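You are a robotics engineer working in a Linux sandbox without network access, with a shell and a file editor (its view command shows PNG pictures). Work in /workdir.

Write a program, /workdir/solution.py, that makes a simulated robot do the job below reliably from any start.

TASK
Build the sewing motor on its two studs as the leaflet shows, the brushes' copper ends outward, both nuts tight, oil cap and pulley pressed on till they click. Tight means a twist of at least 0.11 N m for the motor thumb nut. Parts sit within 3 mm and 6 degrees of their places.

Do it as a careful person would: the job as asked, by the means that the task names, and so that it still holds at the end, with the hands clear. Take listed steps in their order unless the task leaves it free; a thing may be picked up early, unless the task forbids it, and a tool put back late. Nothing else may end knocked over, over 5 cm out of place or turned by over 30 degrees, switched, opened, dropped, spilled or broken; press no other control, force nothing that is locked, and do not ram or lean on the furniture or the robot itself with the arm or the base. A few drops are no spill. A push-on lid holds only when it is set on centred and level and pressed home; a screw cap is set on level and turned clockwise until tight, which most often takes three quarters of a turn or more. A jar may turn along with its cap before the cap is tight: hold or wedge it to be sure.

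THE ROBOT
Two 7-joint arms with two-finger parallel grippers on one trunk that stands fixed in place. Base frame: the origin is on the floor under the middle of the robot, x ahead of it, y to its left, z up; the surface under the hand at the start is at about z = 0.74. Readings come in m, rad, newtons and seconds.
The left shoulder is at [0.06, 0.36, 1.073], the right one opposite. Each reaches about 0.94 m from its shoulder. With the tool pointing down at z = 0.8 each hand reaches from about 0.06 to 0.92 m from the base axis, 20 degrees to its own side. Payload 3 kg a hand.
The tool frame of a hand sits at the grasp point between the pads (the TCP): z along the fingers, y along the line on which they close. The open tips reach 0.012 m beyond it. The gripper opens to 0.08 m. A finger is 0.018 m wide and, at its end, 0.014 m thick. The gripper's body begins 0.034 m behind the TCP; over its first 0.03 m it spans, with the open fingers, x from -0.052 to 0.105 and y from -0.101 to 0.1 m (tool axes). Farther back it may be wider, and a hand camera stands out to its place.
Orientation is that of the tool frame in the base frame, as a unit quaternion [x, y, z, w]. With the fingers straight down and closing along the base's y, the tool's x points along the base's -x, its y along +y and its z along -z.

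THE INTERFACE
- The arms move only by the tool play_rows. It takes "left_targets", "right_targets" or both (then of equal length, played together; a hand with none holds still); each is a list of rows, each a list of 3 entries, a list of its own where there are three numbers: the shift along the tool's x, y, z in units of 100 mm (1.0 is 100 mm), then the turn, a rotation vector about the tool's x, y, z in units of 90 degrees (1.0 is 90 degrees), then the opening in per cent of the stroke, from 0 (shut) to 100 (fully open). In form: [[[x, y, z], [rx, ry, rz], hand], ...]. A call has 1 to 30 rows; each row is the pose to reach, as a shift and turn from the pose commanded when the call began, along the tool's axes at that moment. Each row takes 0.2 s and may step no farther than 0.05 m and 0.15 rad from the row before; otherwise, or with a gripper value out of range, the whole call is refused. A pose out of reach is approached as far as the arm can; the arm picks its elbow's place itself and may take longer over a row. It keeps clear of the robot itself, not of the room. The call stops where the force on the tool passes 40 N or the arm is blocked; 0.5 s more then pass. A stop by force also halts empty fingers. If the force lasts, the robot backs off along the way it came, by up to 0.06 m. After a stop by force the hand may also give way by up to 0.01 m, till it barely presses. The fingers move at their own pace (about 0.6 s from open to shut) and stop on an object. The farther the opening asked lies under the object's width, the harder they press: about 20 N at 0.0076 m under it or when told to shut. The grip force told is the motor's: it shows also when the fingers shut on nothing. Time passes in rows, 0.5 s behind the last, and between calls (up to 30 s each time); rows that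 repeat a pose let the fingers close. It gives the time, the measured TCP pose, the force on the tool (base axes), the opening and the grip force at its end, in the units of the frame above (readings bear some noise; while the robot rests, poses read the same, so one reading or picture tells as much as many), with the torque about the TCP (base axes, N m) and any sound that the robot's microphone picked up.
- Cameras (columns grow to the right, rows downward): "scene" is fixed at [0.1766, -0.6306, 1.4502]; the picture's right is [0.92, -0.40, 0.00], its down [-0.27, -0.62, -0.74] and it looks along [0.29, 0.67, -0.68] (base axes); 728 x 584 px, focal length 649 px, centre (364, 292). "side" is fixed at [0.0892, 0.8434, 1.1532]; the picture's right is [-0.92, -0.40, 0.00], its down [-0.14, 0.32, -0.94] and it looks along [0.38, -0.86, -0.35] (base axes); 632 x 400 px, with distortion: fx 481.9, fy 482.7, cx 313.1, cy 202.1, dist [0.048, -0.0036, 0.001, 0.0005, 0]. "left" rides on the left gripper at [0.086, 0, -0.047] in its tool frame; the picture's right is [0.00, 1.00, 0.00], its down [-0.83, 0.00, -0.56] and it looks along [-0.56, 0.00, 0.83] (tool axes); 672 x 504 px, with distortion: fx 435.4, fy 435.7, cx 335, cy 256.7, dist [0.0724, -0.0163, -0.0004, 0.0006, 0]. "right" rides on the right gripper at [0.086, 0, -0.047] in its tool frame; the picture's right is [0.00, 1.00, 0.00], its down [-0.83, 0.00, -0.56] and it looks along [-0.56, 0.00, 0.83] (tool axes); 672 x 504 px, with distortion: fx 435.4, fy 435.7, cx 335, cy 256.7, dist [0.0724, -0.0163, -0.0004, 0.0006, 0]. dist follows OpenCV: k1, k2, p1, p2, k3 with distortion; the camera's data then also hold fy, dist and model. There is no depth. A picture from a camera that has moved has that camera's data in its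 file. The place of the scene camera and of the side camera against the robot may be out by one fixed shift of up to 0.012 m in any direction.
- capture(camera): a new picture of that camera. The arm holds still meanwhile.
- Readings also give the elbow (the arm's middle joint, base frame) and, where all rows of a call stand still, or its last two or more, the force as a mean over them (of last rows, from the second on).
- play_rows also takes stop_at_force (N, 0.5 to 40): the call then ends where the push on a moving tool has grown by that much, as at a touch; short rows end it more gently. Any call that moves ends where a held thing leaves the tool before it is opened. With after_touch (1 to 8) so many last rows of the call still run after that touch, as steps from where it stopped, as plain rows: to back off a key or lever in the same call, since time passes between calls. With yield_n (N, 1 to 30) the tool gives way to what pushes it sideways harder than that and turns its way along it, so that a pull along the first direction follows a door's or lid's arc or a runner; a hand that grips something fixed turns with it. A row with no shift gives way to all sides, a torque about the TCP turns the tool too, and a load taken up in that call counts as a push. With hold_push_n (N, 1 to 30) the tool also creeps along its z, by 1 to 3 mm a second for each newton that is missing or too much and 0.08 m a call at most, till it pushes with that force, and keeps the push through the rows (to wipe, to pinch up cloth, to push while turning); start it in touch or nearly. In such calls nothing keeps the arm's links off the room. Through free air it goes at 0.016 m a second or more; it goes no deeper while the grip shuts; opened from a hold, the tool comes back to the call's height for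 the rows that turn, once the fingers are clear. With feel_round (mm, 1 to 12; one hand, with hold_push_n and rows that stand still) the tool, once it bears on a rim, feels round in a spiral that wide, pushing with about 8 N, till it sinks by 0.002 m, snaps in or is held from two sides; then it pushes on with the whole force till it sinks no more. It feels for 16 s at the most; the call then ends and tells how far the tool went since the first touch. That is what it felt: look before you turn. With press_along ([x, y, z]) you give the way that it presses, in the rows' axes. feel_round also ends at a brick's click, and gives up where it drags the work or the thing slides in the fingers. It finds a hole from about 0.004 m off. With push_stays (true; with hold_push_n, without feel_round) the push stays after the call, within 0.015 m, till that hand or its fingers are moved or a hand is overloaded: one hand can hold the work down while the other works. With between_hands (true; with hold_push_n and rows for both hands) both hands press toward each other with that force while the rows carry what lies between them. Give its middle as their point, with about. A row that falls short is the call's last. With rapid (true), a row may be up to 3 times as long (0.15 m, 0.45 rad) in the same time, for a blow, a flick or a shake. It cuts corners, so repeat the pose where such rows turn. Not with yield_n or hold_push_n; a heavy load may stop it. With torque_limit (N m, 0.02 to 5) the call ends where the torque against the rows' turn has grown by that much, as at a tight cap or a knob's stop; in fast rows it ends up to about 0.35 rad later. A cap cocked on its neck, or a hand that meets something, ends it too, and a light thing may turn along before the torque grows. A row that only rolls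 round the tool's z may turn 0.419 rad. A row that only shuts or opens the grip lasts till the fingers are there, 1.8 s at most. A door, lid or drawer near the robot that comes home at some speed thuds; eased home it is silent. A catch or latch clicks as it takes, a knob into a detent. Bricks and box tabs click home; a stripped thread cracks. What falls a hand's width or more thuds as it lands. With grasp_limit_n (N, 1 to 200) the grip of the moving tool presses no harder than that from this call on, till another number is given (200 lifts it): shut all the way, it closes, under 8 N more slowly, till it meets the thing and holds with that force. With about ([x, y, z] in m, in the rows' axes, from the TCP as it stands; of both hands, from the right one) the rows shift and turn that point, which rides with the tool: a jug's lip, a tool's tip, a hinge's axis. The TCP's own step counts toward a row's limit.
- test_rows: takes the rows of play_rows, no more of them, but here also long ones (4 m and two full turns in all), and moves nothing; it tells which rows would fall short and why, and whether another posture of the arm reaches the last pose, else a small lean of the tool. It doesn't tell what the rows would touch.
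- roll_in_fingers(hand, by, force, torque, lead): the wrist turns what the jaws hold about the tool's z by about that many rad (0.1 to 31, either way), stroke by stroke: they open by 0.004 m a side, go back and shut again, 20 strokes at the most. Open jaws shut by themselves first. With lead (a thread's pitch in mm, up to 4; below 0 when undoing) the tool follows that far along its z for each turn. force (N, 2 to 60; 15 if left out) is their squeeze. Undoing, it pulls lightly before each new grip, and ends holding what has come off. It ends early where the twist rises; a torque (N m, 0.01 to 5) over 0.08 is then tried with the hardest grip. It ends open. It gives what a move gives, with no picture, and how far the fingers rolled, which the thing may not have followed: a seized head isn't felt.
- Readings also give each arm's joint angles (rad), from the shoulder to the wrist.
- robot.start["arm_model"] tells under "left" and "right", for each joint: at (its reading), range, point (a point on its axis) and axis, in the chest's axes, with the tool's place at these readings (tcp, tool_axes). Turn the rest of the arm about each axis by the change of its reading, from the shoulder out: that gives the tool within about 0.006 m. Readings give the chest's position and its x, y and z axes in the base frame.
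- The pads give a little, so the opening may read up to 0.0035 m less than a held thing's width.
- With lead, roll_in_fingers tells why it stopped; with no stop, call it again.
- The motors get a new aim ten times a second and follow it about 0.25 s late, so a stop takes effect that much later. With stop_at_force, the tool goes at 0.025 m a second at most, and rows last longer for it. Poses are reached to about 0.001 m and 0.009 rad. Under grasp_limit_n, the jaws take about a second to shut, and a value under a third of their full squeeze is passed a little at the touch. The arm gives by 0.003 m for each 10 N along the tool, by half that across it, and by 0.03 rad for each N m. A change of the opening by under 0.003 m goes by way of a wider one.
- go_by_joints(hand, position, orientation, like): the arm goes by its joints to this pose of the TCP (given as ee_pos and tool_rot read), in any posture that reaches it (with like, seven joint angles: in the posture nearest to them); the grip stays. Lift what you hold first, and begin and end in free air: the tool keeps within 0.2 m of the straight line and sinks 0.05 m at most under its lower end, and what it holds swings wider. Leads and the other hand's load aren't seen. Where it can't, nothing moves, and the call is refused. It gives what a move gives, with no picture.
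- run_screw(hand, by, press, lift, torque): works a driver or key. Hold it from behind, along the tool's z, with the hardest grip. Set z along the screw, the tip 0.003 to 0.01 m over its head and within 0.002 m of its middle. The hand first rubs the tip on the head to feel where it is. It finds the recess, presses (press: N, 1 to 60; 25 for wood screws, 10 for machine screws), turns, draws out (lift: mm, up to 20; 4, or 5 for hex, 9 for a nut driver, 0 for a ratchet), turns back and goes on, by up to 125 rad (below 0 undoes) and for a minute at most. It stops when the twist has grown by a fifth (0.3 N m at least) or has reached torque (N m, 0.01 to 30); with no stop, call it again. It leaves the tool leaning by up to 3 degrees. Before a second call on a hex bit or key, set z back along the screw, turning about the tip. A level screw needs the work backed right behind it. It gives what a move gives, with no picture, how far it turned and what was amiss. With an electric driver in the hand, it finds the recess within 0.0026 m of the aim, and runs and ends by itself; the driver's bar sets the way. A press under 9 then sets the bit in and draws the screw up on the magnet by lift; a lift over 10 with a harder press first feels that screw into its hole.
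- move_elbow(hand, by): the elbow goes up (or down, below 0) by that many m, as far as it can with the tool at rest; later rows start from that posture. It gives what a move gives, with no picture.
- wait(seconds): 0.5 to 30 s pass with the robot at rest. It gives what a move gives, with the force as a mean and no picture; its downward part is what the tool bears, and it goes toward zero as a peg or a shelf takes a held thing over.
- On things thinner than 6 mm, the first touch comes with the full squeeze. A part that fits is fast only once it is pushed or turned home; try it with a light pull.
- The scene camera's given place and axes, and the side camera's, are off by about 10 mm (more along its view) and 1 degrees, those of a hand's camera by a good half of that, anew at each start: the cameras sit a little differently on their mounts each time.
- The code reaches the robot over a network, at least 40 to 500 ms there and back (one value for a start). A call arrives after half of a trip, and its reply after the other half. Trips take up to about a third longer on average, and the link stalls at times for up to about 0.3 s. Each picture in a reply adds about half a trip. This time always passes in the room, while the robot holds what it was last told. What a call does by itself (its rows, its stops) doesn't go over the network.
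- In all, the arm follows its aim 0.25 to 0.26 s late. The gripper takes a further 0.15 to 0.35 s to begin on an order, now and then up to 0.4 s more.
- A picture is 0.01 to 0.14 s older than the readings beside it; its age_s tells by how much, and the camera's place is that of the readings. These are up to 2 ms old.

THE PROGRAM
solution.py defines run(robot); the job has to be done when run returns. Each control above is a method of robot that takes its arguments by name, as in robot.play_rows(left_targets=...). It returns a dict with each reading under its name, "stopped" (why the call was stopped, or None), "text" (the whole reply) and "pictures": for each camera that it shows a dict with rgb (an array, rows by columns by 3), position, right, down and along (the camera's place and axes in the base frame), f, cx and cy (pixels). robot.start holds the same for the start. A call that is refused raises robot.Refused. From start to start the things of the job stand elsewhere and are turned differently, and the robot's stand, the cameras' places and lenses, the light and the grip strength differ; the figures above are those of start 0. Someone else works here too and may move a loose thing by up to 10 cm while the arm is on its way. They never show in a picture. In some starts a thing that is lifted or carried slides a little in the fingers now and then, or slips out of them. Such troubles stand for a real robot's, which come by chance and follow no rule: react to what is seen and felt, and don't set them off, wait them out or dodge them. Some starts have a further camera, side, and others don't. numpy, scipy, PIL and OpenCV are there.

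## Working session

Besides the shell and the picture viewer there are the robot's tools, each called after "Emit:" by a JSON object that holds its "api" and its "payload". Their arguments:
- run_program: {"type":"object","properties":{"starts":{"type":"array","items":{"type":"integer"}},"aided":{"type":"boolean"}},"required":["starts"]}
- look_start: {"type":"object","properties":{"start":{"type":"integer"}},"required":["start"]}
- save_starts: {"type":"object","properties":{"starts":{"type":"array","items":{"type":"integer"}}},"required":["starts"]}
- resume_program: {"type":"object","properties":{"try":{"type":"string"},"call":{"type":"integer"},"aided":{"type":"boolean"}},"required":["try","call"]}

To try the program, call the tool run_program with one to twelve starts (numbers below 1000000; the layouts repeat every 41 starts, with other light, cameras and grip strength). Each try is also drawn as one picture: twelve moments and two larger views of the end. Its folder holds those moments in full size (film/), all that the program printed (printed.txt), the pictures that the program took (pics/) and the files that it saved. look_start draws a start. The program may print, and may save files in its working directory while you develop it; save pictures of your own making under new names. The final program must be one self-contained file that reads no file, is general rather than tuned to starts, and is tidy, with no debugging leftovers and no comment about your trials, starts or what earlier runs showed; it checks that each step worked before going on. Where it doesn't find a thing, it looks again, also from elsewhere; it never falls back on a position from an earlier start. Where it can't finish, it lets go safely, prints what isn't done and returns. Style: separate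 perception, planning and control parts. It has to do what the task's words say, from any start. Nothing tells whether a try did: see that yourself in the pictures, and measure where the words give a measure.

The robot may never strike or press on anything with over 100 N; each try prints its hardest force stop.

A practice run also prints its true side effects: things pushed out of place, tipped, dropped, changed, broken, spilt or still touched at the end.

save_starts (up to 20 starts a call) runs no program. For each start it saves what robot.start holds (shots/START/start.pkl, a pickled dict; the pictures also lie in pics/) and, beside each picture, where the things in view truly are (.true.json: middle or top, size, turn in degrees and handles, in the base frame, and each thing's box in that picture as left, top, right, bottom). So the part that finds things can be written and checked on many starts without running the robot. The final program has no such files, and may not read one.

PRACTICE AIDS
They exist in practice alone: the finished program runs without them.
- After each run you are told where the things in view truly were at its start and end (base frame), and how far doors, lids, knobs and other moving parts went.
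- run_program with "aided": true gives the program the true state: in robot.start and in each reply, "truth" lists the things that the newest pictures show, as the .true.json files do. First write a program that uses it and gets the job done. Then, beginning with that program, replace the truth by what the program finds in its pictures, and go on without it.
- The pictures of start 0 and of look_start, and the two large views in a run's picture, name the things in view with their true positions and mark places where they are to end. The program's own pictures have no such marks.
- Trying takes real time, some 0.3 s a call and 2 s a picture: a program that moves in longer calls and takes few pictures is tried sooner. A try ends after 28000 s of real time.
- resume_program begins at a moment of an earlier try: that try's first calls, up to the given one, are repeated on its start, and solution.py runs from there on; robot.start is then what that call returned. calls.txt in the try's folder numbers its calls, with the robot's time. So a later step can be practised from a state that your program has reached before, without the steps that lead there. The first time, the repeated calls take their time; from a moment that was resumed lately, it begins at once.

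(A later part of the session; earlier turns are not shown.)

```bash
cd /workdir; ls; ls src dev; wc -l src/*.py; cat dev/build.sh; cat src/*.py >/tmp/final.py; python dev/names.py /tmp/final.py
```

```text
dev
pics
runs
shots
solution.py
src
start0
dev:
__pycache__
all.py
ba.py
build.sh
cal.pkl
cal1.py
cal2.py
cal3.py
cal4.py
dat.py
dims.py
dims2.py
dims3.py
ed.py
found.pkl
head.py
hooks.py
lg.sh
lib0.py
lib1.py
lib2.py
lk.py
m0.pkl
mock0.py
mock1.py
mont.py
names.py
near.pkl
p0.py
queue.txt
r12.sh
r8.sh
reach.py
results.txt
resume.txt
sh.py
shapes0.py
stats.py
t1.py
t10.py
t11.py
t12.py
t13.py
t14.py
t15.py
t16.py
t17.py
t18.py
t19.py
t2.py
t20.py
t21.py
t22.py
t23.py
t3.py
t30.py
t31.py
t32.py
t4.py
t5.py
t6.py
t7.py
t8.py
t9.py
tool.py
tr.py
truth.pkl
x1.py
x2.py
x3.py
x4.py
x5.py

src:
a_head.py
b_geom.py
c_kit.py
d_view.py
e1_calib.py
e2_find.py
e3_track.py
f_kin.py
g_room.py
h_route.py
i_grip.py
k_arm.py
m_bench.py
n_job.py
    33 src/a_head.py
   252 src/b_geom.py
   224 src/c_kit.py
   206 src/d_view.py
   113 src/e1_calib.py
   239 src/e2_find.py
   164 src/e3_track.py
   104 src/f_kin.py
   142 src/g_room.py
   108 src/h_route.py
   330 src/i_grip.py
   160 src/k_arm.py
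   163 src/m_bench.py
   343 src/n_job.py
  2581 total
#!/bin/bash
# build.sh [dev [extra.py]] : concatenates src (and the hooks) into solution.py
cd /workdir; cat src/*.py > solution.py
if [ "$1" = dev ]; then cat dev/hooks.py $2 >> solution.py; fi
python -c "import ast;ast.parse(open('solution.py').read())" && wc -l solution.py
undefined []
unused ['run']
attrs set, never read set()
plan_shift unused {'down'}
edges unused {'eye'}
```

```bash
cd /workdir; cat src/a_head.py src/b_geom.py src/c_kit.py
```

```text
"""Builds the sewing motor on its two studs, in the order of the leaflet.

Sections: geometry (frames and part shapes), perception (pictures, finding and measuring parts),
planning (reach and clearance), control (arm moves) and the job itself.
Lengths are in metres; the part drawings are in millimetres.
"""
import copy
import functools
import heapq
import itertools

import cv2
import numpy as np
from scipy import ndimage, optimize
from scipy.spatial.transform import Rotation

MM = 0.001
DEG = np.pi / 180
TABLE_Z = 0.740
BOARD_Z = 0.752
X, Y, Z = np.eye(3)


class Trouble(Exception):
    """A step went wrong in a way that a new attempt may cure; round place, things may no longer lie as they did."""

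    def __init__(self, text, place=None):
        super().__init__(text)
        self.place = place


class Slipped(Trouble):
    """A held part has left the fingers."""


# ======================================================================================
# Geometry: frames
# ======================================================================================

def unit(v):
    v = np.asarray(v, float)
    return v / np.maximum(np.linalg.norm(v, axis=-1, keepdims=True), 1e-12)


def turn(vector):
    return Rotation.from_rotvec(vector).as_matrix()


def turn_vector(R):
    return Rotation.from_matrix(R).as_rotvec()


def frame(p=(0, 0, 0), R=None):
    T = np.eye(4)
    T[:3, 3] = p
    if R is not None:
        T[:3, :3] = R
    return T


def upright(p, yaw=0.0):
    return frame(p, turn(Z * yaw))


def inverse(T):
    return frame(-T[:3, :3].T @ T[:3, 3], T[:3, :3].T)


def apply(T, points):
    return np.asarray(points) @ T[:3, :3].T + T[:3, 3]


def shifted(T, by):
    return frame(T[:3, 3] + by, T[:3, :3])


def nudged(T, step):
    """T after a shift step[:3] and a turn step[3:] about its own origin, both in the outer axes."""
    return frame(T[:3, 3] + step[:3], turn(step[3:]) @ T[:3, :3])


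def gap_between(A, B):
    """Distance and angle between two frames."""
    return (np.linalg.norm(A[:3, 3] - B[:3, 3]), np.linalg.norm(turn_vector(A[:3, :3].T @ B[:3, :3])))


def yaw_of(T):
    return np.arctan2(T[1, 0], T[0, 0])


def tilt_of(T):
    return np.arccos(np.clip(T[2, 2], -1, 1))


def wrap(angle, period=2 * np.pi):
    return (angle + period / 2) % period - period / 2


def swing(a, b):
    """The smallest turn that takes direction a to direction b."""
    a, b = unit(a), unit(b)
    axis = np.cross(a, b)
    if np.linalg.norm(axis) < 1e-9 and a @ b < 0:
        return turn(np.pi * unit(np.cross(a, X if abs(a[0]) < 0.9 else Y)))
    return turn(unit(axis) * np.arctan2(np.linalg.norm(axis), a @ b))


def in_polygon(polygon, x, y):
    inside = np.zeros(np.shape(x), bool)
    for (x0, y0), (x1, y1) in zip(polygon, np.roll(polygon, -1, axis=0)):
        if y0 != y1:
            inside ^= ((y0 > y) != (y1 > y)) & (x < x0 + (y - y0) * (x1 - x0) / (y1 - y0))
    return inside


# ======================================================================================
# Geometry: solids, drawn in millimetres
# ======================================================================================

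def line_edge(a, b, pitch=1.5):
    """Points along a straight edge, each with its direction (n x 6)."""
    a, b = np.array(a, float), np.array(b, float)
    n = max(2, int(np.linalg.norm(b - a) / pitch))
    return np.c_[a + np.outer((np.arange(n) + 0.5) / n, b - a), np.tile(unit(b - a), (n, 1))]


def ring_edge(radius, z, at=(0, 0), pitch=1.5):
    n = max(20, int(2 * np.pi * radius / pitch))
    a = (np.arange(n) + 0.5) * 2 * np.pi / n
    return np.c_[at[0] + radius * np.cos(a), at[1] + radius * np.sin(a), np.full(n, z), -np.sin(a), np.cos(a), 0 * a]


def limb_edges(a, b, at, eye):
    """The two outlines, seen from eye, of the cone between the profile points a and b (radius, z)."""
    (r0, z0), (r1, z1) = a, b
    if abs(z1 - z0) < 2:
        return []
    d = eye[:2] - at
    cosine = (r0 + (r1 - r0) * (eye[2] - z0) / (z1 - z0)) / max(np.linalg.norm(d), 1e-9)
    if abs(cosine) >= 1:
        return []
    angles = np.arctan2(d[1], d[0]) + np.arccos(cosine) * np.array([1, -1])
    return [line_edge([at[0] + r0 * np.cos(t), at[1] + r0 * np.sin(t), z0],
                      [at[0] + r1 * np.cos(t), at[1] + r1 * np.sin(t), z1]) for t in angles]


class Lathe:
    """A closed profile of (radius, z) points turned about a vertical axis; a third entry marks a smooth corner."""

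    plain = False

    def __init__(self, profile, at=(0, 0)):
        self.profile = np.array([p[:2] for p in profile], float)
        self.at = np.array(at, float)
        self.rings = [ring_edge(p[0], p[1], at) for p in profile if len(p) == 2 and p[0] > 0]

    def edges(self, eye):
        out = list(self.rings)
        for a, b in zip(self.profile, self.profile[1:]):
            if b[1] > a[1] and max(a[0], b[0]) > 0:
                out += limb_edges(a, b, self.at, eye)
        return out

    def inside(self, P):
        return in_polygon(self.profile, np.hypot(P[:, 0] - self.at[0], P[:, 1] - self.at[1]), P[:, 2])


class Block:
    """A box, with its corners cut off by a round wall if radius is given, and with bores (x, y, radius, depth).

    A plain one only fills space and shows no edges.
    """

    def __init__(self, x, y, z, radius=None, bores=(), plain=False):
        self.x, self.y, self.z, self.radius, self.bores, self.plain = x, y, z, radius, bores, plain
        edges = []
        for h in z:
            edges += [line_edge([x[0], v, h], [x[1], v, h]) for v in y]
            edges += [line_edge([u, y[0], h], [u, y[1], h]) for u in x]
        corners = list(itertools.product(x, y))
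        if radius:
            edges += [ring_edge(radius, h) for h in z]
            corners += [(s * np.sqrt(radius ** 2 - v * v), v) for v in y for s in (1, -1) if abs(v) < radius]
            corners += [(u, s * np.sqrt(radius ** 2 - u * u)) for u in x for s in (1, -1) if abs(u) < radius]
        edges += [line_edge([u, v, z[0]], [u, v, z[1]]) for u, v in corners]
        for u, v, r, depth in bores:
            edges += [ring_edge(r, z[1], (u, v)), ring_edge(r, z[1] - depth, (u, v))]
        self.fixed = self.within_outline(np.vstack(edges))

    def within_outline(self, E):
        return E[self.in_outline(E, 0.01)]

    def in_outline(self, P, margin=0.0):
        ok = np.ones(len(P), bool)
        for k, (low, high) in enumerate((self.x, self.y, self.z)):
            ok &= (P[:, k] > low - margin) & (P[:, k] < high + margin)
        if self.radius:
            ok &= np.hypot(P[:, 0], P[:, 1]) < self.radius + margin
        return ok

    def edges(self, eye):
        limbs = limb_edges((self.radius, self.z[0]), (self.radius, self.z[1]), np.zeros(2), eye) if self.radius else []
        return [self.fixed] + [self.within_outline(E) for E in limbs]

    def inside(self, P):
        ok = self.in_outline(P)
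        for u, v, r, depth in self.bores:
            ok &= (np.hypot(P[:, 0] - u, P[:, 1] - v) > r) | (P[:, 2] < self.z[1] - depth)
        return ok


class Prism:
    """A closed profile of (y, z) points drawn out from -half to half along x."""

    plain = False

    def __init__(self, profile, half):
        self.profile, self.half = np.array(profile, float), half
        self.fixed = [line_edge([-half, *a], [half, *a]) for a in profile]
        self.fixed += [line_edge([x, *a], [x, *b]) for a, b in zip(profile, profile[1:] + profile[:1]) for x in (half, -half)]

    def edges(self, eye):
        return self.fixed

    def inside(self, P):
        return (np.abs(P[:, 0]) < self.half) & in_polygon(self.profile, P[:, 1], P[:, 2])


class Shape:
    """A part: solids in its own frame. It tells which of its edges a camera sees."""

    SIGHT_STEPS = np.r_[0.4, 0.8, np.cumsum(np.linspace(0.6, 3.5, 64)) + 0.8]

    def __init__(self, *solids):
        self.solids = solids
        self.points = np.vstack([E[:, :3] for s in solids for E in s.edges(np.array([0, 0, 1e6]))]) * MM
        self.low, self.high = self.points.min(0), self.points.max(0)
        self.middle = (self.low + self.high) / 2
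        self.radius = np.linalg.norm(self.points - self.middle, axis=1).max()
        self.volume = np.prod(self.high - self.low)
        self._sketches = {}

    def skin(self):
        """Points spread over the surface, some 3 mm apart."""
        axes = [np.arange(low + 0.3 * MM, high, 3 * MM) for low, high in zip(self.low, self.high)]
        grid = np.stack(np.meshgrid(*axes, indexing="ij"), -1)
        solid = self.inside(grid.reshape(-1, 3)).reshape(grid.shape[:3])
        return np.vstack([self.points[::2], grid[solid & ~ndimage.binary_erosion(solid)]])

    def core(self):
        """Some points that lie well within the outline, from whichever side it is seen."""
        points = self.middle + 0.85 * (self.skin - self.middle)
        return points[np.linspace(0, len(points) - 1, 80).astype(int)]

    def inside(self, points):
        near = np.flatnonzero(np.all((points > self.low) & (points < self.high), axis=1))
        out = np.zeros(len(points), bool)
        P = points[near] / MM
        for solid in self.solids:
            out[near] |= solid.inside(P)
        return out

    def hides(self, points, eye):
        """For each point, whether this shape stands between it and the eye (own frame)."""
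        ways = unit(eye - points)
        skip = np.maximum(0, np.sum((self.middle - points) * ways, axis=1) - self.radius)
        steps = skip[:, None] + self.SIGHT_STEPS[self.SIGHT_STEPS * MM < 2 * self.radius] * MM
        probes = points[:, None] + steps[..., None] * ways[:, None]
        return self.inside(probes.reshape(-1, 3)).reshape(steps.shape).any(axis=1)

    def seen_edges(self, eye):
        E = np.vstack([E for solid in self.solids if not solid.plain for E in solid.edges(eye / MM)])
        E[:, :3] *= MM
        return E[~self.hides(E[:, :3], eye)]

    def sketch(self, eye):
        """Some of the edges seen from about where eye is; cheap enough to try many poses."""
        way = np.round(6 * unit(eye - self.middle))
        key = tuple(way)
        if key not in self._sketches:
            edges = self.seen_edges(self.middle + 0.3 * unit(way + 0.01))
            self._sketches[key] = edges[np.linspace(0, len(edges) - 1, min(len(edges), 140)).astype(int)]
        return self._sketches[key]


# ======================================================================================
# The hand, the bench and the parts
# ======================================================================================

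FULL_OPENING, FINGER_TIP = 0.08, 0.012
BOARD_HALF = np.array([0.153, 0.399])
BOARD_GREEN = np.array([88, 120, 95])
LEAFLET_HALF, LEAFLET_LEAN, LEAFLET_TOP = 0.2125, 22 * DEG, 1.02
BIN_FRONT, BIN_SIDE, BIN_TOP = 0.075, 0.405, 0.8005
TABLE_FRONT, TABLE_HALF = -0.2, 0.8
SHOULDERS = np.array([[0.06, 0.36], [0.06, -0.36]])
STUD = 26.5
STUD_TOP = BOARD_Z + 0.146
LOWEST_BETWEEN_STUDS = BOARD_Z + 0.0585
STROKE = 100 * DEG
STAND_DEPTH = 12 * MM

# Each colour is a line between two tints (log red / green, log blue / green), from shade to shine.
PALETTE = {"board": [(-0.33, -0.24), (-0.26, -0.18)], "table": [(0.17, -0.25), (0.27, -0.36)],
           "dark": [(0.02, 0.02), (-0.12, -0.08)], "steel": [(0.02, 0.02), (-0.14, -0.1)],
           "cream": [(0, -0.03), (0.05, -0.16)], "brass": [(0.02, -0.3), (0.5, -1.15)],
           "resin": [(0.15, -0.03), (0.6, -0.28)], "copper": [(0.36, -0.36), (0.65, -0.85)],
           "red": [(0.55, -0.05), (1, -0.1)], "blue": [(-0.14, 0.22), (-0.35, 0.55)]}


def hand_boxes(opening, load=None):
    """The hand and its load (points) as boxes in the tool frame (n x 2 x 3); the first three are a finger, and y counts both ways."""
    if load is not None:
        return np.vstack([hand_boxes(opening), [[load.min(0) * [1, 0, 1], [load[:, 0].max(), np.abs(load[:, 1]).max(), load[:, 2].max()]]]])
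    h = opening / 2 / MM
    return MM * np.array([[(-9.5, h, -5), (9.5, h + 14.5, 12.2)],
                          [(-10.5, h, -14), (10.5, h + 20.5, -5)],
                          [(-12, h, -34), (12, h + 26, -14)],
                          [(-23, 0, -90), (23, 104, -32)],
                          [(-55, 0, -85), (-23, 19, -42)],
                          [(78, 0, -95), (108, 17, -50)],
                          [(60, 0, -95), (114, 17, -60)],
                          [(23, 0, -105), (60, 9, -74)],
                          [(-39, 0, -110), (39, 39, -86)],
                          [(-52, 0, -200), (52, 52, -104)]])


def box_corners(boxes):
    picks = np.array(list(itertools.product((0, 1), repeat=3)))
    corners = np.where(picks, boxes[:, None, 1], boxes[:, None, 0]).reshape(-1, 3)
    return np.vstack([corners, corners * [1, -1, 1]])


def housing(z, x=(-35, 35), bores=(), inset=0.0):
    """A slice of the motor's outline: a disc with two flats."""
    return Block(x, (inset - 26.9, 26.9 - inset), z, 33.9 - inset, bores)


def cheeks(z, gap, hole=None):
    return [housing(z, sorted((s * gap, s * 35)), [(s * STUD, 0, hole, z[1] - z[0])] if hole else []) for s in (1, -1)]


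def bores(middle, depth):
    return [(0, 0, middle, depth), (STUD, 0, 3.15, depth), (-STUD, 0, 3.15, depth)]


def tube(outer, inner, height):
    return Lathe([(inner, 0), (outer, 0), (outer, height), (inner, height)])


def brush_holder(s):
    return ([Block(sorted((t * 3.8, t * 5.8)), sorted((s * 9.8, s * 27)), (2.7, 6.7)) for t in (1, -1)]
            + [Block((-3.8, 3.8), sorted((s * 25.3, s * 27)), (2.7, 6.7)),
               Block((-3.8, 3.8), sorted((s * 9.8, s * 11.2)), (2.7, 5.2))])


def coil(s):
    return [Block(sorted((t * 8, t * 14)), sorted((s * 16, s * 22)), (41.5, 47.5), plain=True) for t in (1, -1)] + [
        Block((-8, 8), sorted((s * 19.5, s * 24.5)), (41.5, 47.5), plain=True)]


UP, DOWN = np.eye(3), turn(Y * np.pi)
ON_X, ON_X_TOO, ON_Y = turn(Y * np.pi / 2), turn(Y * -np.pi / 2), turn(X * -np.pi / 2)


class Kind:
    """A sort of part: its shape and colours, the ways it may lie, and the turn after which it looks the same."""

    def __init__(self, name, solids, colours, rests=(UP,), period=0.0):
        self.name, self.shape, self.colours, self.rests, self.period = name, Shape(*solids), colours, rests, period


BASE = Kind("motor base", [Block((-54.3, 54.3), (-44.3, 44.3), (0.3, 21.6)), housing((21.6, 31.6), bores=[(0, 0, 8.5, 6.1)]),
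                           *cheeks((31.6, 41.8), 19.2),
                           *[Lathe([(0, 41.8), (2.4, 41.8), (2.4, 144.8, 0), (1.6, 146), (0, 146)], (x, 0))
                             for x in (STUD, -STUD)]], ["dark", "steel"], period=np.pi)
BUSH = Kind("bearing bush", [Lathe([(3.9, 2.2), (4.85, 0), (7, 0), (7.95, 1.1), (7.95, 12.9), (7, 14), (4.85, 14), (3.9, 11.8)])],
            ["brass"], (UP, ON_X))
WICK = Kind("oil wick", [tube(14, 8.5, 6.8)], ["cream"])
PLATE = Kind("brush plate", [housing((0, 2.7), bores=[(0, 0, 9.4, 2.7)]), *cheeks((2.7, 15.9), 19.1, 3),
                             *brush_holder(1), *brush_holder(-1)], ["resin", "brass"], (UP, DOWN, ON_Y), np.pi)
BRUSH = Kind("carbon brush", [Block((-2.9, 2.9), (5.2, 7.9), (0, 11.8)),
                              Prism([(5.2, 0), (5.2, 11.8), (-7.8, 11.8), (-7.8, 3.3), (-5.3, 3.3), (-5.3, 0)], 2.9)],
             ["dark", "copper"], (UP, ON_X, ON_X_TOO, DOWN), 2 * np.pi)
COPPER_END = MM * np.array([(x, 6.55, z) for x in (-1.5, 0, 1.5) for z in (-0.1, 11.9)]
                           + [(x, 6.55, z) for x in (-3, 3) for z in (4, 6, 8, 10)])
FIELD = Kind("field stack", [housing((0, 41.5), bores=bores(18.3, 41.5)), *coil(1), *coil(-1)], ["dark", "copper"],
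             (UP, ON_Y), np.pi)
ARMATURE = Kind("armature", [Lathe([(0, 0), (1.9, 0), (3.1, 1.5, 0), (3.1, 12), (5.2, 12), (7.8, 18.9), (7.8, 30), (15.4, 34, 0),
                                    (16.9, 38), (16.9, 67), (13.3, 73.2, 0), (5.4, 75), (5.4, 78), (3.1, 78), (3.1, 120.5, 0),
                                    (1.9, 122), (0, 122)])], ["dark", "steel", "copper"], (ON_X,))
FAN = Kind("fan", [Lathe([(3.4, 0), (19.8, 0, 0), (19.8, 0.9), (6.45, 0.9, 0), (6.45, 8.5), (3.4, 8.5)])], ["cream"], (UP, DOWN))
WASHER = Kind("thrust washer", [tube(7.95, 3.4, 3.5)], ["red"])
SHIELD = Kind("upper shield", [housing((19.2, 24.6), bores=bores(8.7, 5.4), inset=0.3), *cheeks((0, 19.2), 20.8)], ["dark"],
              (UP, DOWN, ON_Y), np.pi)
CAP = Kind("oil cap", [Lathe([(15.4, 0), (16.9, 0), (16.9, 7.5), (16, 10), (4, 10), (4, 8.5), (15.4, 8.5)])], ["steel"],
           (UP, DOWN, ON_X))
SLEEVE = Kind("stud sleeve", [tube(5.85, 2.85, 9.9)], ["blue"], (UP, ON_X))
NUT = Kind("thumb nut", [Lathe([(2.75, 0), (5.35, 0), (5.35, 4.9), (8.9, 4.9), (8.9, 12.8), (7.9, 13.9), (2.75, 13.9)])],
           ["brass"], (UP, DOWN, ON_X))
PULLEY = Kind("pulley", [Lathe([(0, 11, 0), (3.2, 11, 0), (3.2, 1.2), (4.3, 0), (10.95, 0), (10.95, 2), (6.85, 5), (6.85, 7.1, 0),
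                                (10.95, 10), (10.95, 14.2), (9.5, 15.8), (0, 15.8)])], ["steel"], (UP, DOWN, ON_X))
STAND = Kind("armature stand", [Lathe([(3.8, 0), (20, 0), (20, 14), (3.8, 14)])], ["table"])
EMPTY_PEG = Kind("empty peg", [Lathe([(0, 0), (12, 0), (12, 9), (3, 9), (3, 20), (0, 20)])], ["table"])

# What sits on the board's own pegs: where, and how high its underside is (board frame, mm).
PEGS = [(FAN, (-15, -125, 6)), (WASHER, (-15, -195, 9)), (WICK, (-95, 186, 6)), (WICK, (-95, -186, 6)),
        (SLEEVE, (-95, -250, 4)), (SLEEVE, (-95, -310, 4)), (STAND, (40, 255, 0))]
LOOSE = [FIELD, PLATE, SHIELD, ARMATURE, CAP, PULLEY, NUT, NUT, BUSH, BUSH, BRUSH, BRUSH]


def look_alikes(kind):
    return next((group for group in ([BUSH, NUT], [CAP, PULLEY]) if kind in group), [kind])


class Part:
    """One thing of a kind, with its pose in the base frame."""

    def __init__(self, kind, pose, on_peg=False):
        self.kind, self.shape, self.pose, self.on_peg = kind, kind.shape, pose, on_peg
        self.merit = 0.0

    @property
    def middle(self):
        return apply(self.pose, self.shape.middle)

    @property
    def top(self):
        return apply(self.pose, self.shape.points)[:, 2].max()

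    @property
    def footprint(self):
        """How far it reaches from its middle, seen from above."""
        return np.linalg.norm((apply(self.pose, self.shape.points) - self.middle)[:, :2], axis=1).max()


def turned_like(part, pose):
    """A part's pose, turned about its own axis as near to the given one as its symmetry allows."""
    change, period = yaw_of(inverse(part.pose) @ pose), part.kind.period
    return part.pose @ upright((0, 0, 0), np.round(change / period) * period if period else change)


class Step:
    """One part of the leaflet, with heights in millimetres over the board.

    seat is where its underside belongs, and entry how high that is when it begins to slip over or into something.
    The fingertips hold it tips over its underside, and lead ahead of the tool's middle, which keeps the hand off the studs.
    They press on its top with an opening of straddle, and it has to be lined up within play.
    """

    def __init__(self, name, kind, seat, entry, tips, straddle, yaw=0, lead=0, width=0, play=0.6):
        self.name, self.kind, self.seat, self.entry = name, kind, upright(np.array(seat) * MM, yaw * DEG), BOARD_Z + entry * MM
        self.tips, self.straddle, self.lead, self.width, self.play = np.array([tips, straddle, lead, width, play]) * MM
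        self.over_shaft = entry > 148


STEPS = [Step("lower bush", BUSH, (0, 0, 25), 31.6, 9.5, 0, lead=1, play=0.2),
         Step("lower wick", WICK, (0, 0, 31.6), 39, 2.3, 18, lead=1),
         Step("brush plate", PLATE, (0, 0, 42), 146, 1.2, 20, lead=1),
         Step("first brush", BRUSH, (0, 17, 44.8), 48.7, 5.5, 0, lead=1, play=0.3),
         Step("second brush", BRUSH, (0, -17, 44.8), 48.7, 5.5, 0, yaw=180, lead=1, play=0.3),
         Step("field stack", FIELD, (0, 0, 58), 146, 22, 38, lead=1),
         Step("armature", ARMATURE, (0, 0, 27), 100, 99, 0, width=6.2),
         Step("fan", FAN, (0, 0, 104.8), 149, 0.5, 9),
         Step("thrust washer", WASHER, (0, 0, 113.6), 149, 0.3, 9),
         Step("upper shield", SHIELD, (0, 0, 100), 146, 13, 20),
         Step("upper bush", BUSH, (0, 0, 118.5), 149, 8, 9),
         Step("upper wick", WICK, (0, 0, 125), 132.5, 1.2, 18),
         Step("oil cap", CAP, (0, 0, 125), 149, 2.5, 12),
         Step("first sleeve", SLEEVE, (STUD, 0, 125), 146, 3, 7.5),
         Step("second sleeve", SLEEVE, (-STUD, 0, 125), 146, 3, 7.5),
         Step("first nut", NUT, (STUD, 0, 135), 146, 5, 7.5),
         Step("second nut", NUT, (-STUD, 0, 135), 146, 5, 7.5),
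         Step("pulley", PULLEY, (0, 0, 137), 149, 6, 0)]


class Motor:
    """The base and what has been fitted on it."""

    def __init__(self, base):
        self.base, self.parts = base, [base]

    def last(self, kind):
        return [part for part in self.parts if part.kind is kind][-1]

    def seat(self, step):
        return self.base.pose @ step.seat

    def way_in(self, step):
        """The seat, moved to where the part stands that guides this one in."""
        seat = self.seat(step)
        if step.kind is BRUSH:
            return self.last(PLATE).pose @ frame(Z * (BOARD_Z - self.last(PLATE).pose[2, 3])) @ step.seat
        if step.kind is WICK:
            seat[:2, 3] = self.last(BUSH).middle[:2]
        if step.over_shaft:
            seat[:2, 3] = apply(self.last(ARMATURE).pose, Z * ARMATURE.shape.high[2])[:2]
        return seat

    def is_home(self, part, step):
        return part.pose[2, 3] - self.seat(step)[2, 3] < 2.5 * MM and tilt_of(part.pose) < 8 * DEG

    def move_to(self, pose):
        change = pose @ inverse(self.base.pose)
        for part in self.parts[1:]:
            part.pose = change @ part.pose
        self.base.pose = pose
```

```bash
cd /workdir; cat src/d_view.py src/e1_calib.py
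```

```text
# ======================================================================================
# Perception: pictures and edge fitting
# ======================================================================================

CAMERA_PITCH = np.arctan2(0.5618, 0.8273)
CAMERA_MOUNT = frame([0.086, 0, -0.047], turn(Y * -CAMERA_PITCH) @ turn(Z * np.pi / 2))


def tint_gap(tints, colours):
    """How far each tint lies from the nearest of the named colours."""
    gaps = []
    for a, b in np.array([PALETTE[name] for name in colours], float):
        share = np.clip((tints[:, :2] - a) @ (b - a) / np.sum((b - a) ** 2), 0, 1)
        gaps.append(np.linalg.norm(tints[:, :2] - a - np.outer(share, b - a), axis=1))
    return np.min(gaps, axis=0)


class Camera:
    """A hand camera: where it sits in the tool frame, and the gains that take out its colour cast."""

    def __init__(self, side):
        self.side = side
        self.mount = CAMERA_MOUNT
        self.balance = np.ones(3)


class View:
    """One picture from a hand camera, with its lens and the tool pose it was taken from."""

    SECTORS = 8
    SLOPE_STEPS = 512
    RIM = 80

    def __init__(self, picture, camera, tcp, opening):
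        self.rgb = np.asarray(picture["rgb"])
        self.camera, self.opening = camera, opening
        axes = Rotation.from_matrix(np.array([picture["right"], picture["down"], picture["along"]], float).T)
        self.read_tool = frame(tcp, axes.as_matrix() @ CAMERA_MOUNT[:3, :3].T)
        self.tool = self.read_tool
        self.focal = np.array([picture["f"], picture.get("fy", picture["f"])])
        self.centre = np.array([picture["cx"], picture["cy"]])
        self.dist = np.array(picture.get("dist", np.zeros(5)), float)
        self.mask_fingers()

    def mask_fingers(self):
        """Marks as usable all of the picture but its rim and the fingers."""
        self.usable = np.zeros(self.rgb.shape[:2], np.uint8)
        self.usable[4:-3, 3:-3] = 1
        for corners in box_corners(hand_boxes(self.opening)[:3]).reshape(-1, 8, 3):
            hull = cv2.convexHull(self.project(corners, self.camera.mount).astype(np.int32))
            cv2.fillConvexPoly(self.usable, hull, 0)

    @property
    def pose(self):
        """The camera's frame: x right, y down, z along."""
        return self.tool @ self.camera.mount

    @property
    def eye(self):
        return self.pose[:3, 3]

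    def project(self, points, pose=None):
        P = apply(inverse(self.pose if pose is None else pose), points)
        x, y = np.moveaxis(np.clip(P[..., :2] / np.maximum(P[..., 2:], 1e-3), -1.5, 1.5), -1, 0)
        k1, k2, p1, p2, k3 = self.dist
        r2 = x * x + y * y
        gain = 1 + r2 * (k1 + r2 * (k2 + r2 * k3))
        return np.stack([x * gain + 2 * p1 * x * y + p2 * (r2 + 2 * x * x),
                         y * gain + 2 * p2 * x * y + p1 * (r2 + 2 * y * y)], -1) * self.focal + self.centre

    def on_plane(self, pixels, z):
        K = np.array([[self.focal[0], 0, self.centre[0]], [0, self.focal[1], self.centre[1]], [0, 0, 1]])
        flat = cv2.undistortPoints(np.array(pixels, float).reshape(-1, 1, 2), K, self.dist).reshape(-1, 2)
        rays = np.c_[flat, np.ones(len(flat))] @ self.pose[:3, :3].T
        return self.eye + rays * ((z - self.eye[2]) / np.minimum(rays[:, 2:], -1e-3))

    def scale_at(self, point):
        """Pixels per metre."""
        return self.focal[0] / max((point - self.eye) @ self.pose[:3, 2], 0.02)

    @staticmethod
    def sample(image, pixels):
        pixels = np.asarray(pixels, np.float32)
        flat = pixels.reshape(-1, 2)
        padded = np.zeros((max(1, -(-len(flat) // 256)) * 256, 2), np.float32)
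        padded[:len(flat)] = flat
        out = cv2.remap(image, padded.reshape(-1, 256, 2), None, cv2.INTER_LINEAR)
        return out.reshape((-1,) + image.shape[2:])[:len(flat)].reshape(pixels.shape[:-1] + image.shape[2:])

    def shows(self, pixels):
        return self.sample(self.usable, pixels) > 0

    def tints(self, pixels):
        """The colours at these pixels as log(red / green), log(blue / green) and log(green)."""
        r, g, b = np.log(self.sample(self.rgb, pixels) * self.camera.balance + 6).T
        return np.c_[r - g, b - g, g]

    def colour_share(self, points, colours):
        """How many of the points show one of the colours rather than the board, the table or some other."""
        pixels = self.project(points)
        tints = self.tints(pixels[self.shows(pixels)])
        own, ground = tint_gap(tints, colours), tint_gap(tints, ["board", "table"])
        return np.sum((own < 0.17) & (own < ground + 0.02) | (tints[:, 2] > 5.4) & (ground > 0.12)) / max(len(tints), 1)

    def slopes(self):
        """How the colour changes along the rows and down the columns; about SLOPE_STEPS at a plain edge."""
        smooth = cv2.GaussianBlur(self.rgb.astype(np.float32), (0, 0), 0.7)
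        scale = 0.045 * (cv2.GaussianBlur(smooth.mean(2), (0, 0), 6) + 45)[..., None]
        return [(cv2.Scharr(smooth, cv2.CV_32F, *d) * (self.SLOPE_STEPS / 32) / scale).astype(np.int16) for d in ((1, 0), (0, 1))]

    def edge_strength(self, pixels, normals):
        gx, gy = (self.sample(g, pixels) / np.float32(self.SLOPE_STEPS) for g in self.slopes)
        nx, ny = normals[..., :1], normals[..., 1:]
        across = np.sum((gx * nx + gy * ny) ** 2, -1)
        along = np.sum((gy * nx - gx * ny) ** 2, -1)
        return np.sqrt(np.maximum(across - 2 * along, 0) / 3)

    def edge_maps(self):
        """For each direction of an edge's normal: how surely such an edge runs near each pixel (0 to 255), within a rim."""
        gx, gy = (g / np.float32(self.SLOPE_STEPS) for g in self.slopes)
        xx, xy, yy = ((a * b).sum(2) for a, b in ((gx, gx), (gx, gy), (gy, gy)))
        maps = []
        for angle in np.arange(self.SECTORS) * np.pi / self.SECTORS:
            c, s = np.float32(np.cos(angle)), np.float32(np.sin(angle))
            across = c * c * xx + 2 * c * s * xy + s * s * yy
            strength = np.sqrt(np.maximum(3 * across - 2 * (xx + yy), 0) / 3)
            maps.append(cv2.GaussianBlur(np.clip(strength - 0.2, 0, 1), (0, 0), 1.0) * 255)
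        return np.pad(np.array(maps, np.uint8), [(0, 0), (self.RIM, self.RIM), (self.RIM, self.RIM)])


class Outline:
    """The edges of a shape that one view should show, and where the picture has them."""

    def __init__(self, view, edges):
        self.view = view
        self.points, self.ways = edges[:, :3], edges[:, 3:]

    @classmethod
    def of(cls, view, shape, pose, screens=(), most=500):
        """Leaves out what the picture doesn't hold and what the parts in screens hide."""
        edges = shape.seen_edges(apply(inverse(pose), view.eye))
        edges = edges[view.shows(view.project(apply(pose, edges[:, :3])))]
        edges = edges[::1 + len(edges) // most]
        for other in screens:
            to_other = inverse(other.pose)
            edges = edges[~other.shape.hides(apply(to_other @ pose, edges[:, :3]), apply(to_other, view.eye))]
        return cls(view, edges)

    def placed(self, pose):
        pixels, ahead = self.view.project(apply(pose, [self.points, self.points + 1e-4 * self.ways]))
        ways = unit(ahead - pixels)
        return pixels, np.c_[-ways[:, 1], ways[:, 0]]

    def slide(self, pose, reach):
        """The shift within reach pixels that lays the outline best on the picture's edges, and its merit."""
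        pixels, normals = self.placed(pose)
        maps, reach = self.view.edge_maps, min(reach, View.RIM - 20)
        sectors = np.round(np.arctan2(normals[:, 1], normals[:, 0]) / np.pi * len(maps)).astype(int) % len(maps)
        windows = np.lib.stride_tricks.sliding_window_view(maps, (2 * reach + 1,) * 2, axis=(1, 2))
        u, v = np.round(pixels).astype(int).T + View.RIM - reach
        ok = (u >= 0) & (v >= 0) & (u < windows.shape[2]) & (v < windows.shape[1])
        total = windows[sectors[ok], v[ok], u[ok]].sum(0, dtype=np.uint32)
        v, u = np.unravel_index(total.argmax(), total.shape)
        return np.array([u, v]) - reach, total.max() / (255 * max(len(pixels), 1))

    def match(self, pose, reach):
        """For each edge point: its normal, how far along it the picture's edge lies (pixels), and a weight."""
        pixels, normals = self.placed(pose)
        steps = np.arange(-reach - 1, reach + 1.01, 0.5)
        S = self.view.edge_strength(pixels[:, None] + steps[:, None] * normals[:, None], normals[:, None])
        peak = (S[:, 1:-1] >= S[:, :-2]) & (S[:, 1:-1] > S[:, 2:])
        merit = peak * S[:, 1:-1] / (S[:, 1:-1] + 1) * np.exp(-(steps[1:-1] / reach) ** 2)
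        rows, k = np.arange(len(S)), merit.argmax(1) + 1
        before, best, after = S[rows, k - 1], S[rows, k], S[rows, k + 1]
        misses = steps[k] + 0.25 * np.clip((before - after) / np.minimum(before - 2 * best + after, -1e-6), -1, 1)
        return normals, misses, np.clip(best - 0.25, 0, 1) * (merit.max(1) > 0)

    def pulls(self, pose, normals):
        """The edge points in the base frame, and how far each goes along its normal per metre that it shifts."""
        points = apply(pose, self.points)
        pixels = self.view.project(points + 1e-6 * np.vstack([np.eye(3), [0, 0, 0]])[:, None])
        return points, np.sum((pixels[:3] - pixels[3]) * normals, -1).T / 1e-6

    def support(self, pose):
        """For each edge point, how well the picture bears it out (0 to 1)."""
        _, misses, weights = self.match(pose, 2)
        return weights * np.exp(-(misses / 1.2) ** 2)


def leverage(points, pulls, centre, axes=np.eye(3)):
    """How edge points answer to a shift and a turn about centre, both told in axes (n x 6)."""
    return np.c_[pulls @ axes, np.cross(points - centre, pulls) @ axes]


def robust_step(misses, weights, slopes, scale, prior, offset):
    """One Gauss-Newton step that plays down stray edges; prior is each unknown's spread about -offset."""
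    step = np.zeros(slopes.shape[1])
    for _ in range(3):
        w = weights / (1 + ((misses - slopes @ step) / scale) ** 2) ** 2
        normal = slopes.T @ (slopes * w[:, None]) + np.diag(1 / prior ** 2)
        step = np.linalg.solve(normal, slopes.T @ (w * misses) - offset / prior ** 2)
    return step


# ======================================================================================
# Perception: the board, and how the cameras sit
# ======================================================================================

def top_view(view, origin, half, pitch, z):
    """The picture laid out on the level z round origin (rows along its x): colours, and where it is known."""
    x, y = np.meshgrid(*[np.arange(-h, h + pitch / 2, pitch) for h in half], indexing="ij")
    pixels = view.project(apply(frame([*origin[:2, 3], z], origin[:3, :3]), np.stack([x, y, 0 * x], -1)))
    return view.sample(view.rgb, pixels).astype(np.float32), view.shows(pixels)


def is_green(rgb):
    r, g, b = np.moveaxis(np.asarray(rgb, np.float32), -1, 0)
    return (g > 1.12 * r + 2) & (g > 1.08 * b + 2)


def balance_colours(views):
    """Sets each camera's gains so that the board has its own green."""
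    for camera in {view.camera for view in views}:
        pixels = np.vstack([view.rgb[::4, ::4].reshape(-1, 3) for view in views if view.camera is camera])
        camera.balance = BOARD_GREEN / np.median(pixels[is_green(pixels)], axis=0)


def find_strip(views, marks, around, half, z, size, merit_of, yaws):
    """Where a rectangle of that size stands out best in a map of the pixels that marks picks: (merit, pose)."""
    pitch, half = 0.003, np.array(half)
    tops = [top_view(view, around, half, pitch, z) for view in views]
    votes = np.sign(sum(known * (2.0 * marks(rgb) - 1) for rgb, known in tops)).astype(np.float32)
    cells, middle = np.round(np.array(size) / pitch / 2).astype(int) * 2 + 1, (np.array(votes.shape) - 1) / 2
    best = -np.inf, None
    for yaw in yaws:
        warp = cv2.getRotationMatrix2D(tuple(middle[::-1]), -yaw / DEG, 1)
        merit = merit_of(cv2.blur(cv2.warpAffine(votes, warp, votes.shape[::-1]), tuple(cells[::-1]),
                                  borderType=cv2.BORDER_CONSTANT))
        if merit.max() > best[0]:
            offset = (np.array(np.unravel_index(merit.argmax(), merit.shape)) - middle) * pitch
            best = merit.max(), upright([*around[:2, 3], z], yaw_of(around) + yaw) @ frame([*offset, 0])
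    return best


def find_board(views):
    """The board's pose, from its green face."""
    merit, pose = find_strip(views, is_green, frame([0.55, 0, 0]), (0.51, 0.9), BOARD_Z, 2 * BOARD_HALF - 0.008,
                             lambda inside: inside, np.arange(-15, 16) * DEG)
    if merit < 0.45:
        raise Trouble("the board isn't in sight")
    return pose


def find_leaflet(views, board):
    """The middle of the leaflet's foot, where its paper meets the table; None if it isn't clear."""
    def is_paper(rgb):
        return (rgb[..., 0] < 1.4 * rgb[..., 2]) & (rgb[..., 0] > 0.9 * rgb[..., 1]) & (rgb.min(-1) > 45)

    merit, pose = find_strip(views, is_paper, board @ frame(X * (BOARD_HALF[0] + 0.06)), (0.15, 0.48), TABLE_Z,
                             (0.009, 2 * LEAFLET_HALF), lambda paper: paper - np.roll(paper, 3, axis=0),
                             np.arange(-15, 15.1, 0.5) * DEG)
    return pose @ frame(X * -0.0045) if merit > 0.9 else None


def finger_edges(opening):
    """The straight edges that a hand camera sees of its own fingers, in the tool frame."""
    h = opening / 2 / MM
    lines = [((h + 1.5, 9.7), (h + 8.5, 9.7)), ((h + 9.6, -2), (h + 9.6, 8)), ((h + 14.45, -2), (h + 14.45, 8))]
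    edges = np.vstack([line_edge((8.8, s * a[0], a[1]), (8.8, s * b[0], b[1]), 0.8) for a, b in lines for s in (1, -1)])
    return edges * [MM, MM, MM, 1, 1, 1]


def calibrate(views, things):
    """Finds how the cameras sit on the hands and where the upright things stand, from many views of them."""
    cameras = list({view.camera.side: view.camera for view in views}.values())
    prior = np.r_[np.tile([8 * MM] * 3 + [1 * DEG] * 3, len(cameras)), np.tile([0.05, 0.05, 0.3], len(things)),
                  np.full(3 * len(views), 0.1 * MM)]
    first_thing, first_view = 6 * len(cameras), 6 * len(cameras) + 3 * len(things)
    offset = np.zeros(len(prior))

    def equations(k, outline, pose, reach):
        view = outline.view
        if reach > 10:
            normals = outline.placed(pose)[1]
            shift, merit = outline.slide(pose, reach)
            misses, weights = normals @ shift, np.full(len(normals), merit ** 2)
        else:
            normals, misses, weights = outline.match(pose, reach)
        points, pulls = outline.pulls(pose, normals)
        slopes = np.zeros((len(points), len(prior)))
        slopes[:, 6 * cameras.index(view.camera):][:, :6] = -leverage(points, pulls, view.eye, view.tool[:3, :3])
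        if k is not None:
            slopes[:, first_thing + 3 * k:][:, :3] = leverage(points, pulls, pose[:3, 3])[:, [0, 1, 5]]
            slopes[:, first_view + 3 * views.index(view):][:, :3] = -pulls
        return misses, weights, slopes

    for stage, reach in enumerate((40, 12, 5, 3, 3, 2, 2, 2)):
        if stage in (0, 2, 5):
            for view in views:
                view.mask_fingers()
            outlines = [(k, Outline.of(view, thing.shape, thing.pose, [t for t in things if t is not thing]))
                        for view in views for k, thing in enumerate(things)]
        rows = [equations(k, outline, things[k].pose, reach) for k, outline in outlines
                if len(outline.points) > (150 if reach > 10 else 20)]
        if stage > 3:
            rows += [equations(None, Outline(view, finger_edges(view.opening)), view.tool, 2 * reach) for view in views]
        step = robust_step(*map(np.concatenate, zip(*rows)), max(1.0, reach / 2), prior, offset)
        offset += step
        for k, camera in enumerate(cameras):
            camera.mount = nudged(camera.mount, step[6 * k:6 * k + 6])
        for k, thing in enumerate(things):
            x, y, yaw = step[first_thing + 3 * k:][:3]
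            thing.pose = nudged(thing.pose, np.array([x, y, 0, 0, 0, yaw]))
        for k, view in enumerate(views):
            view.tool = shifted(view.tool, step[first_view + 3 * k:][:3])
```

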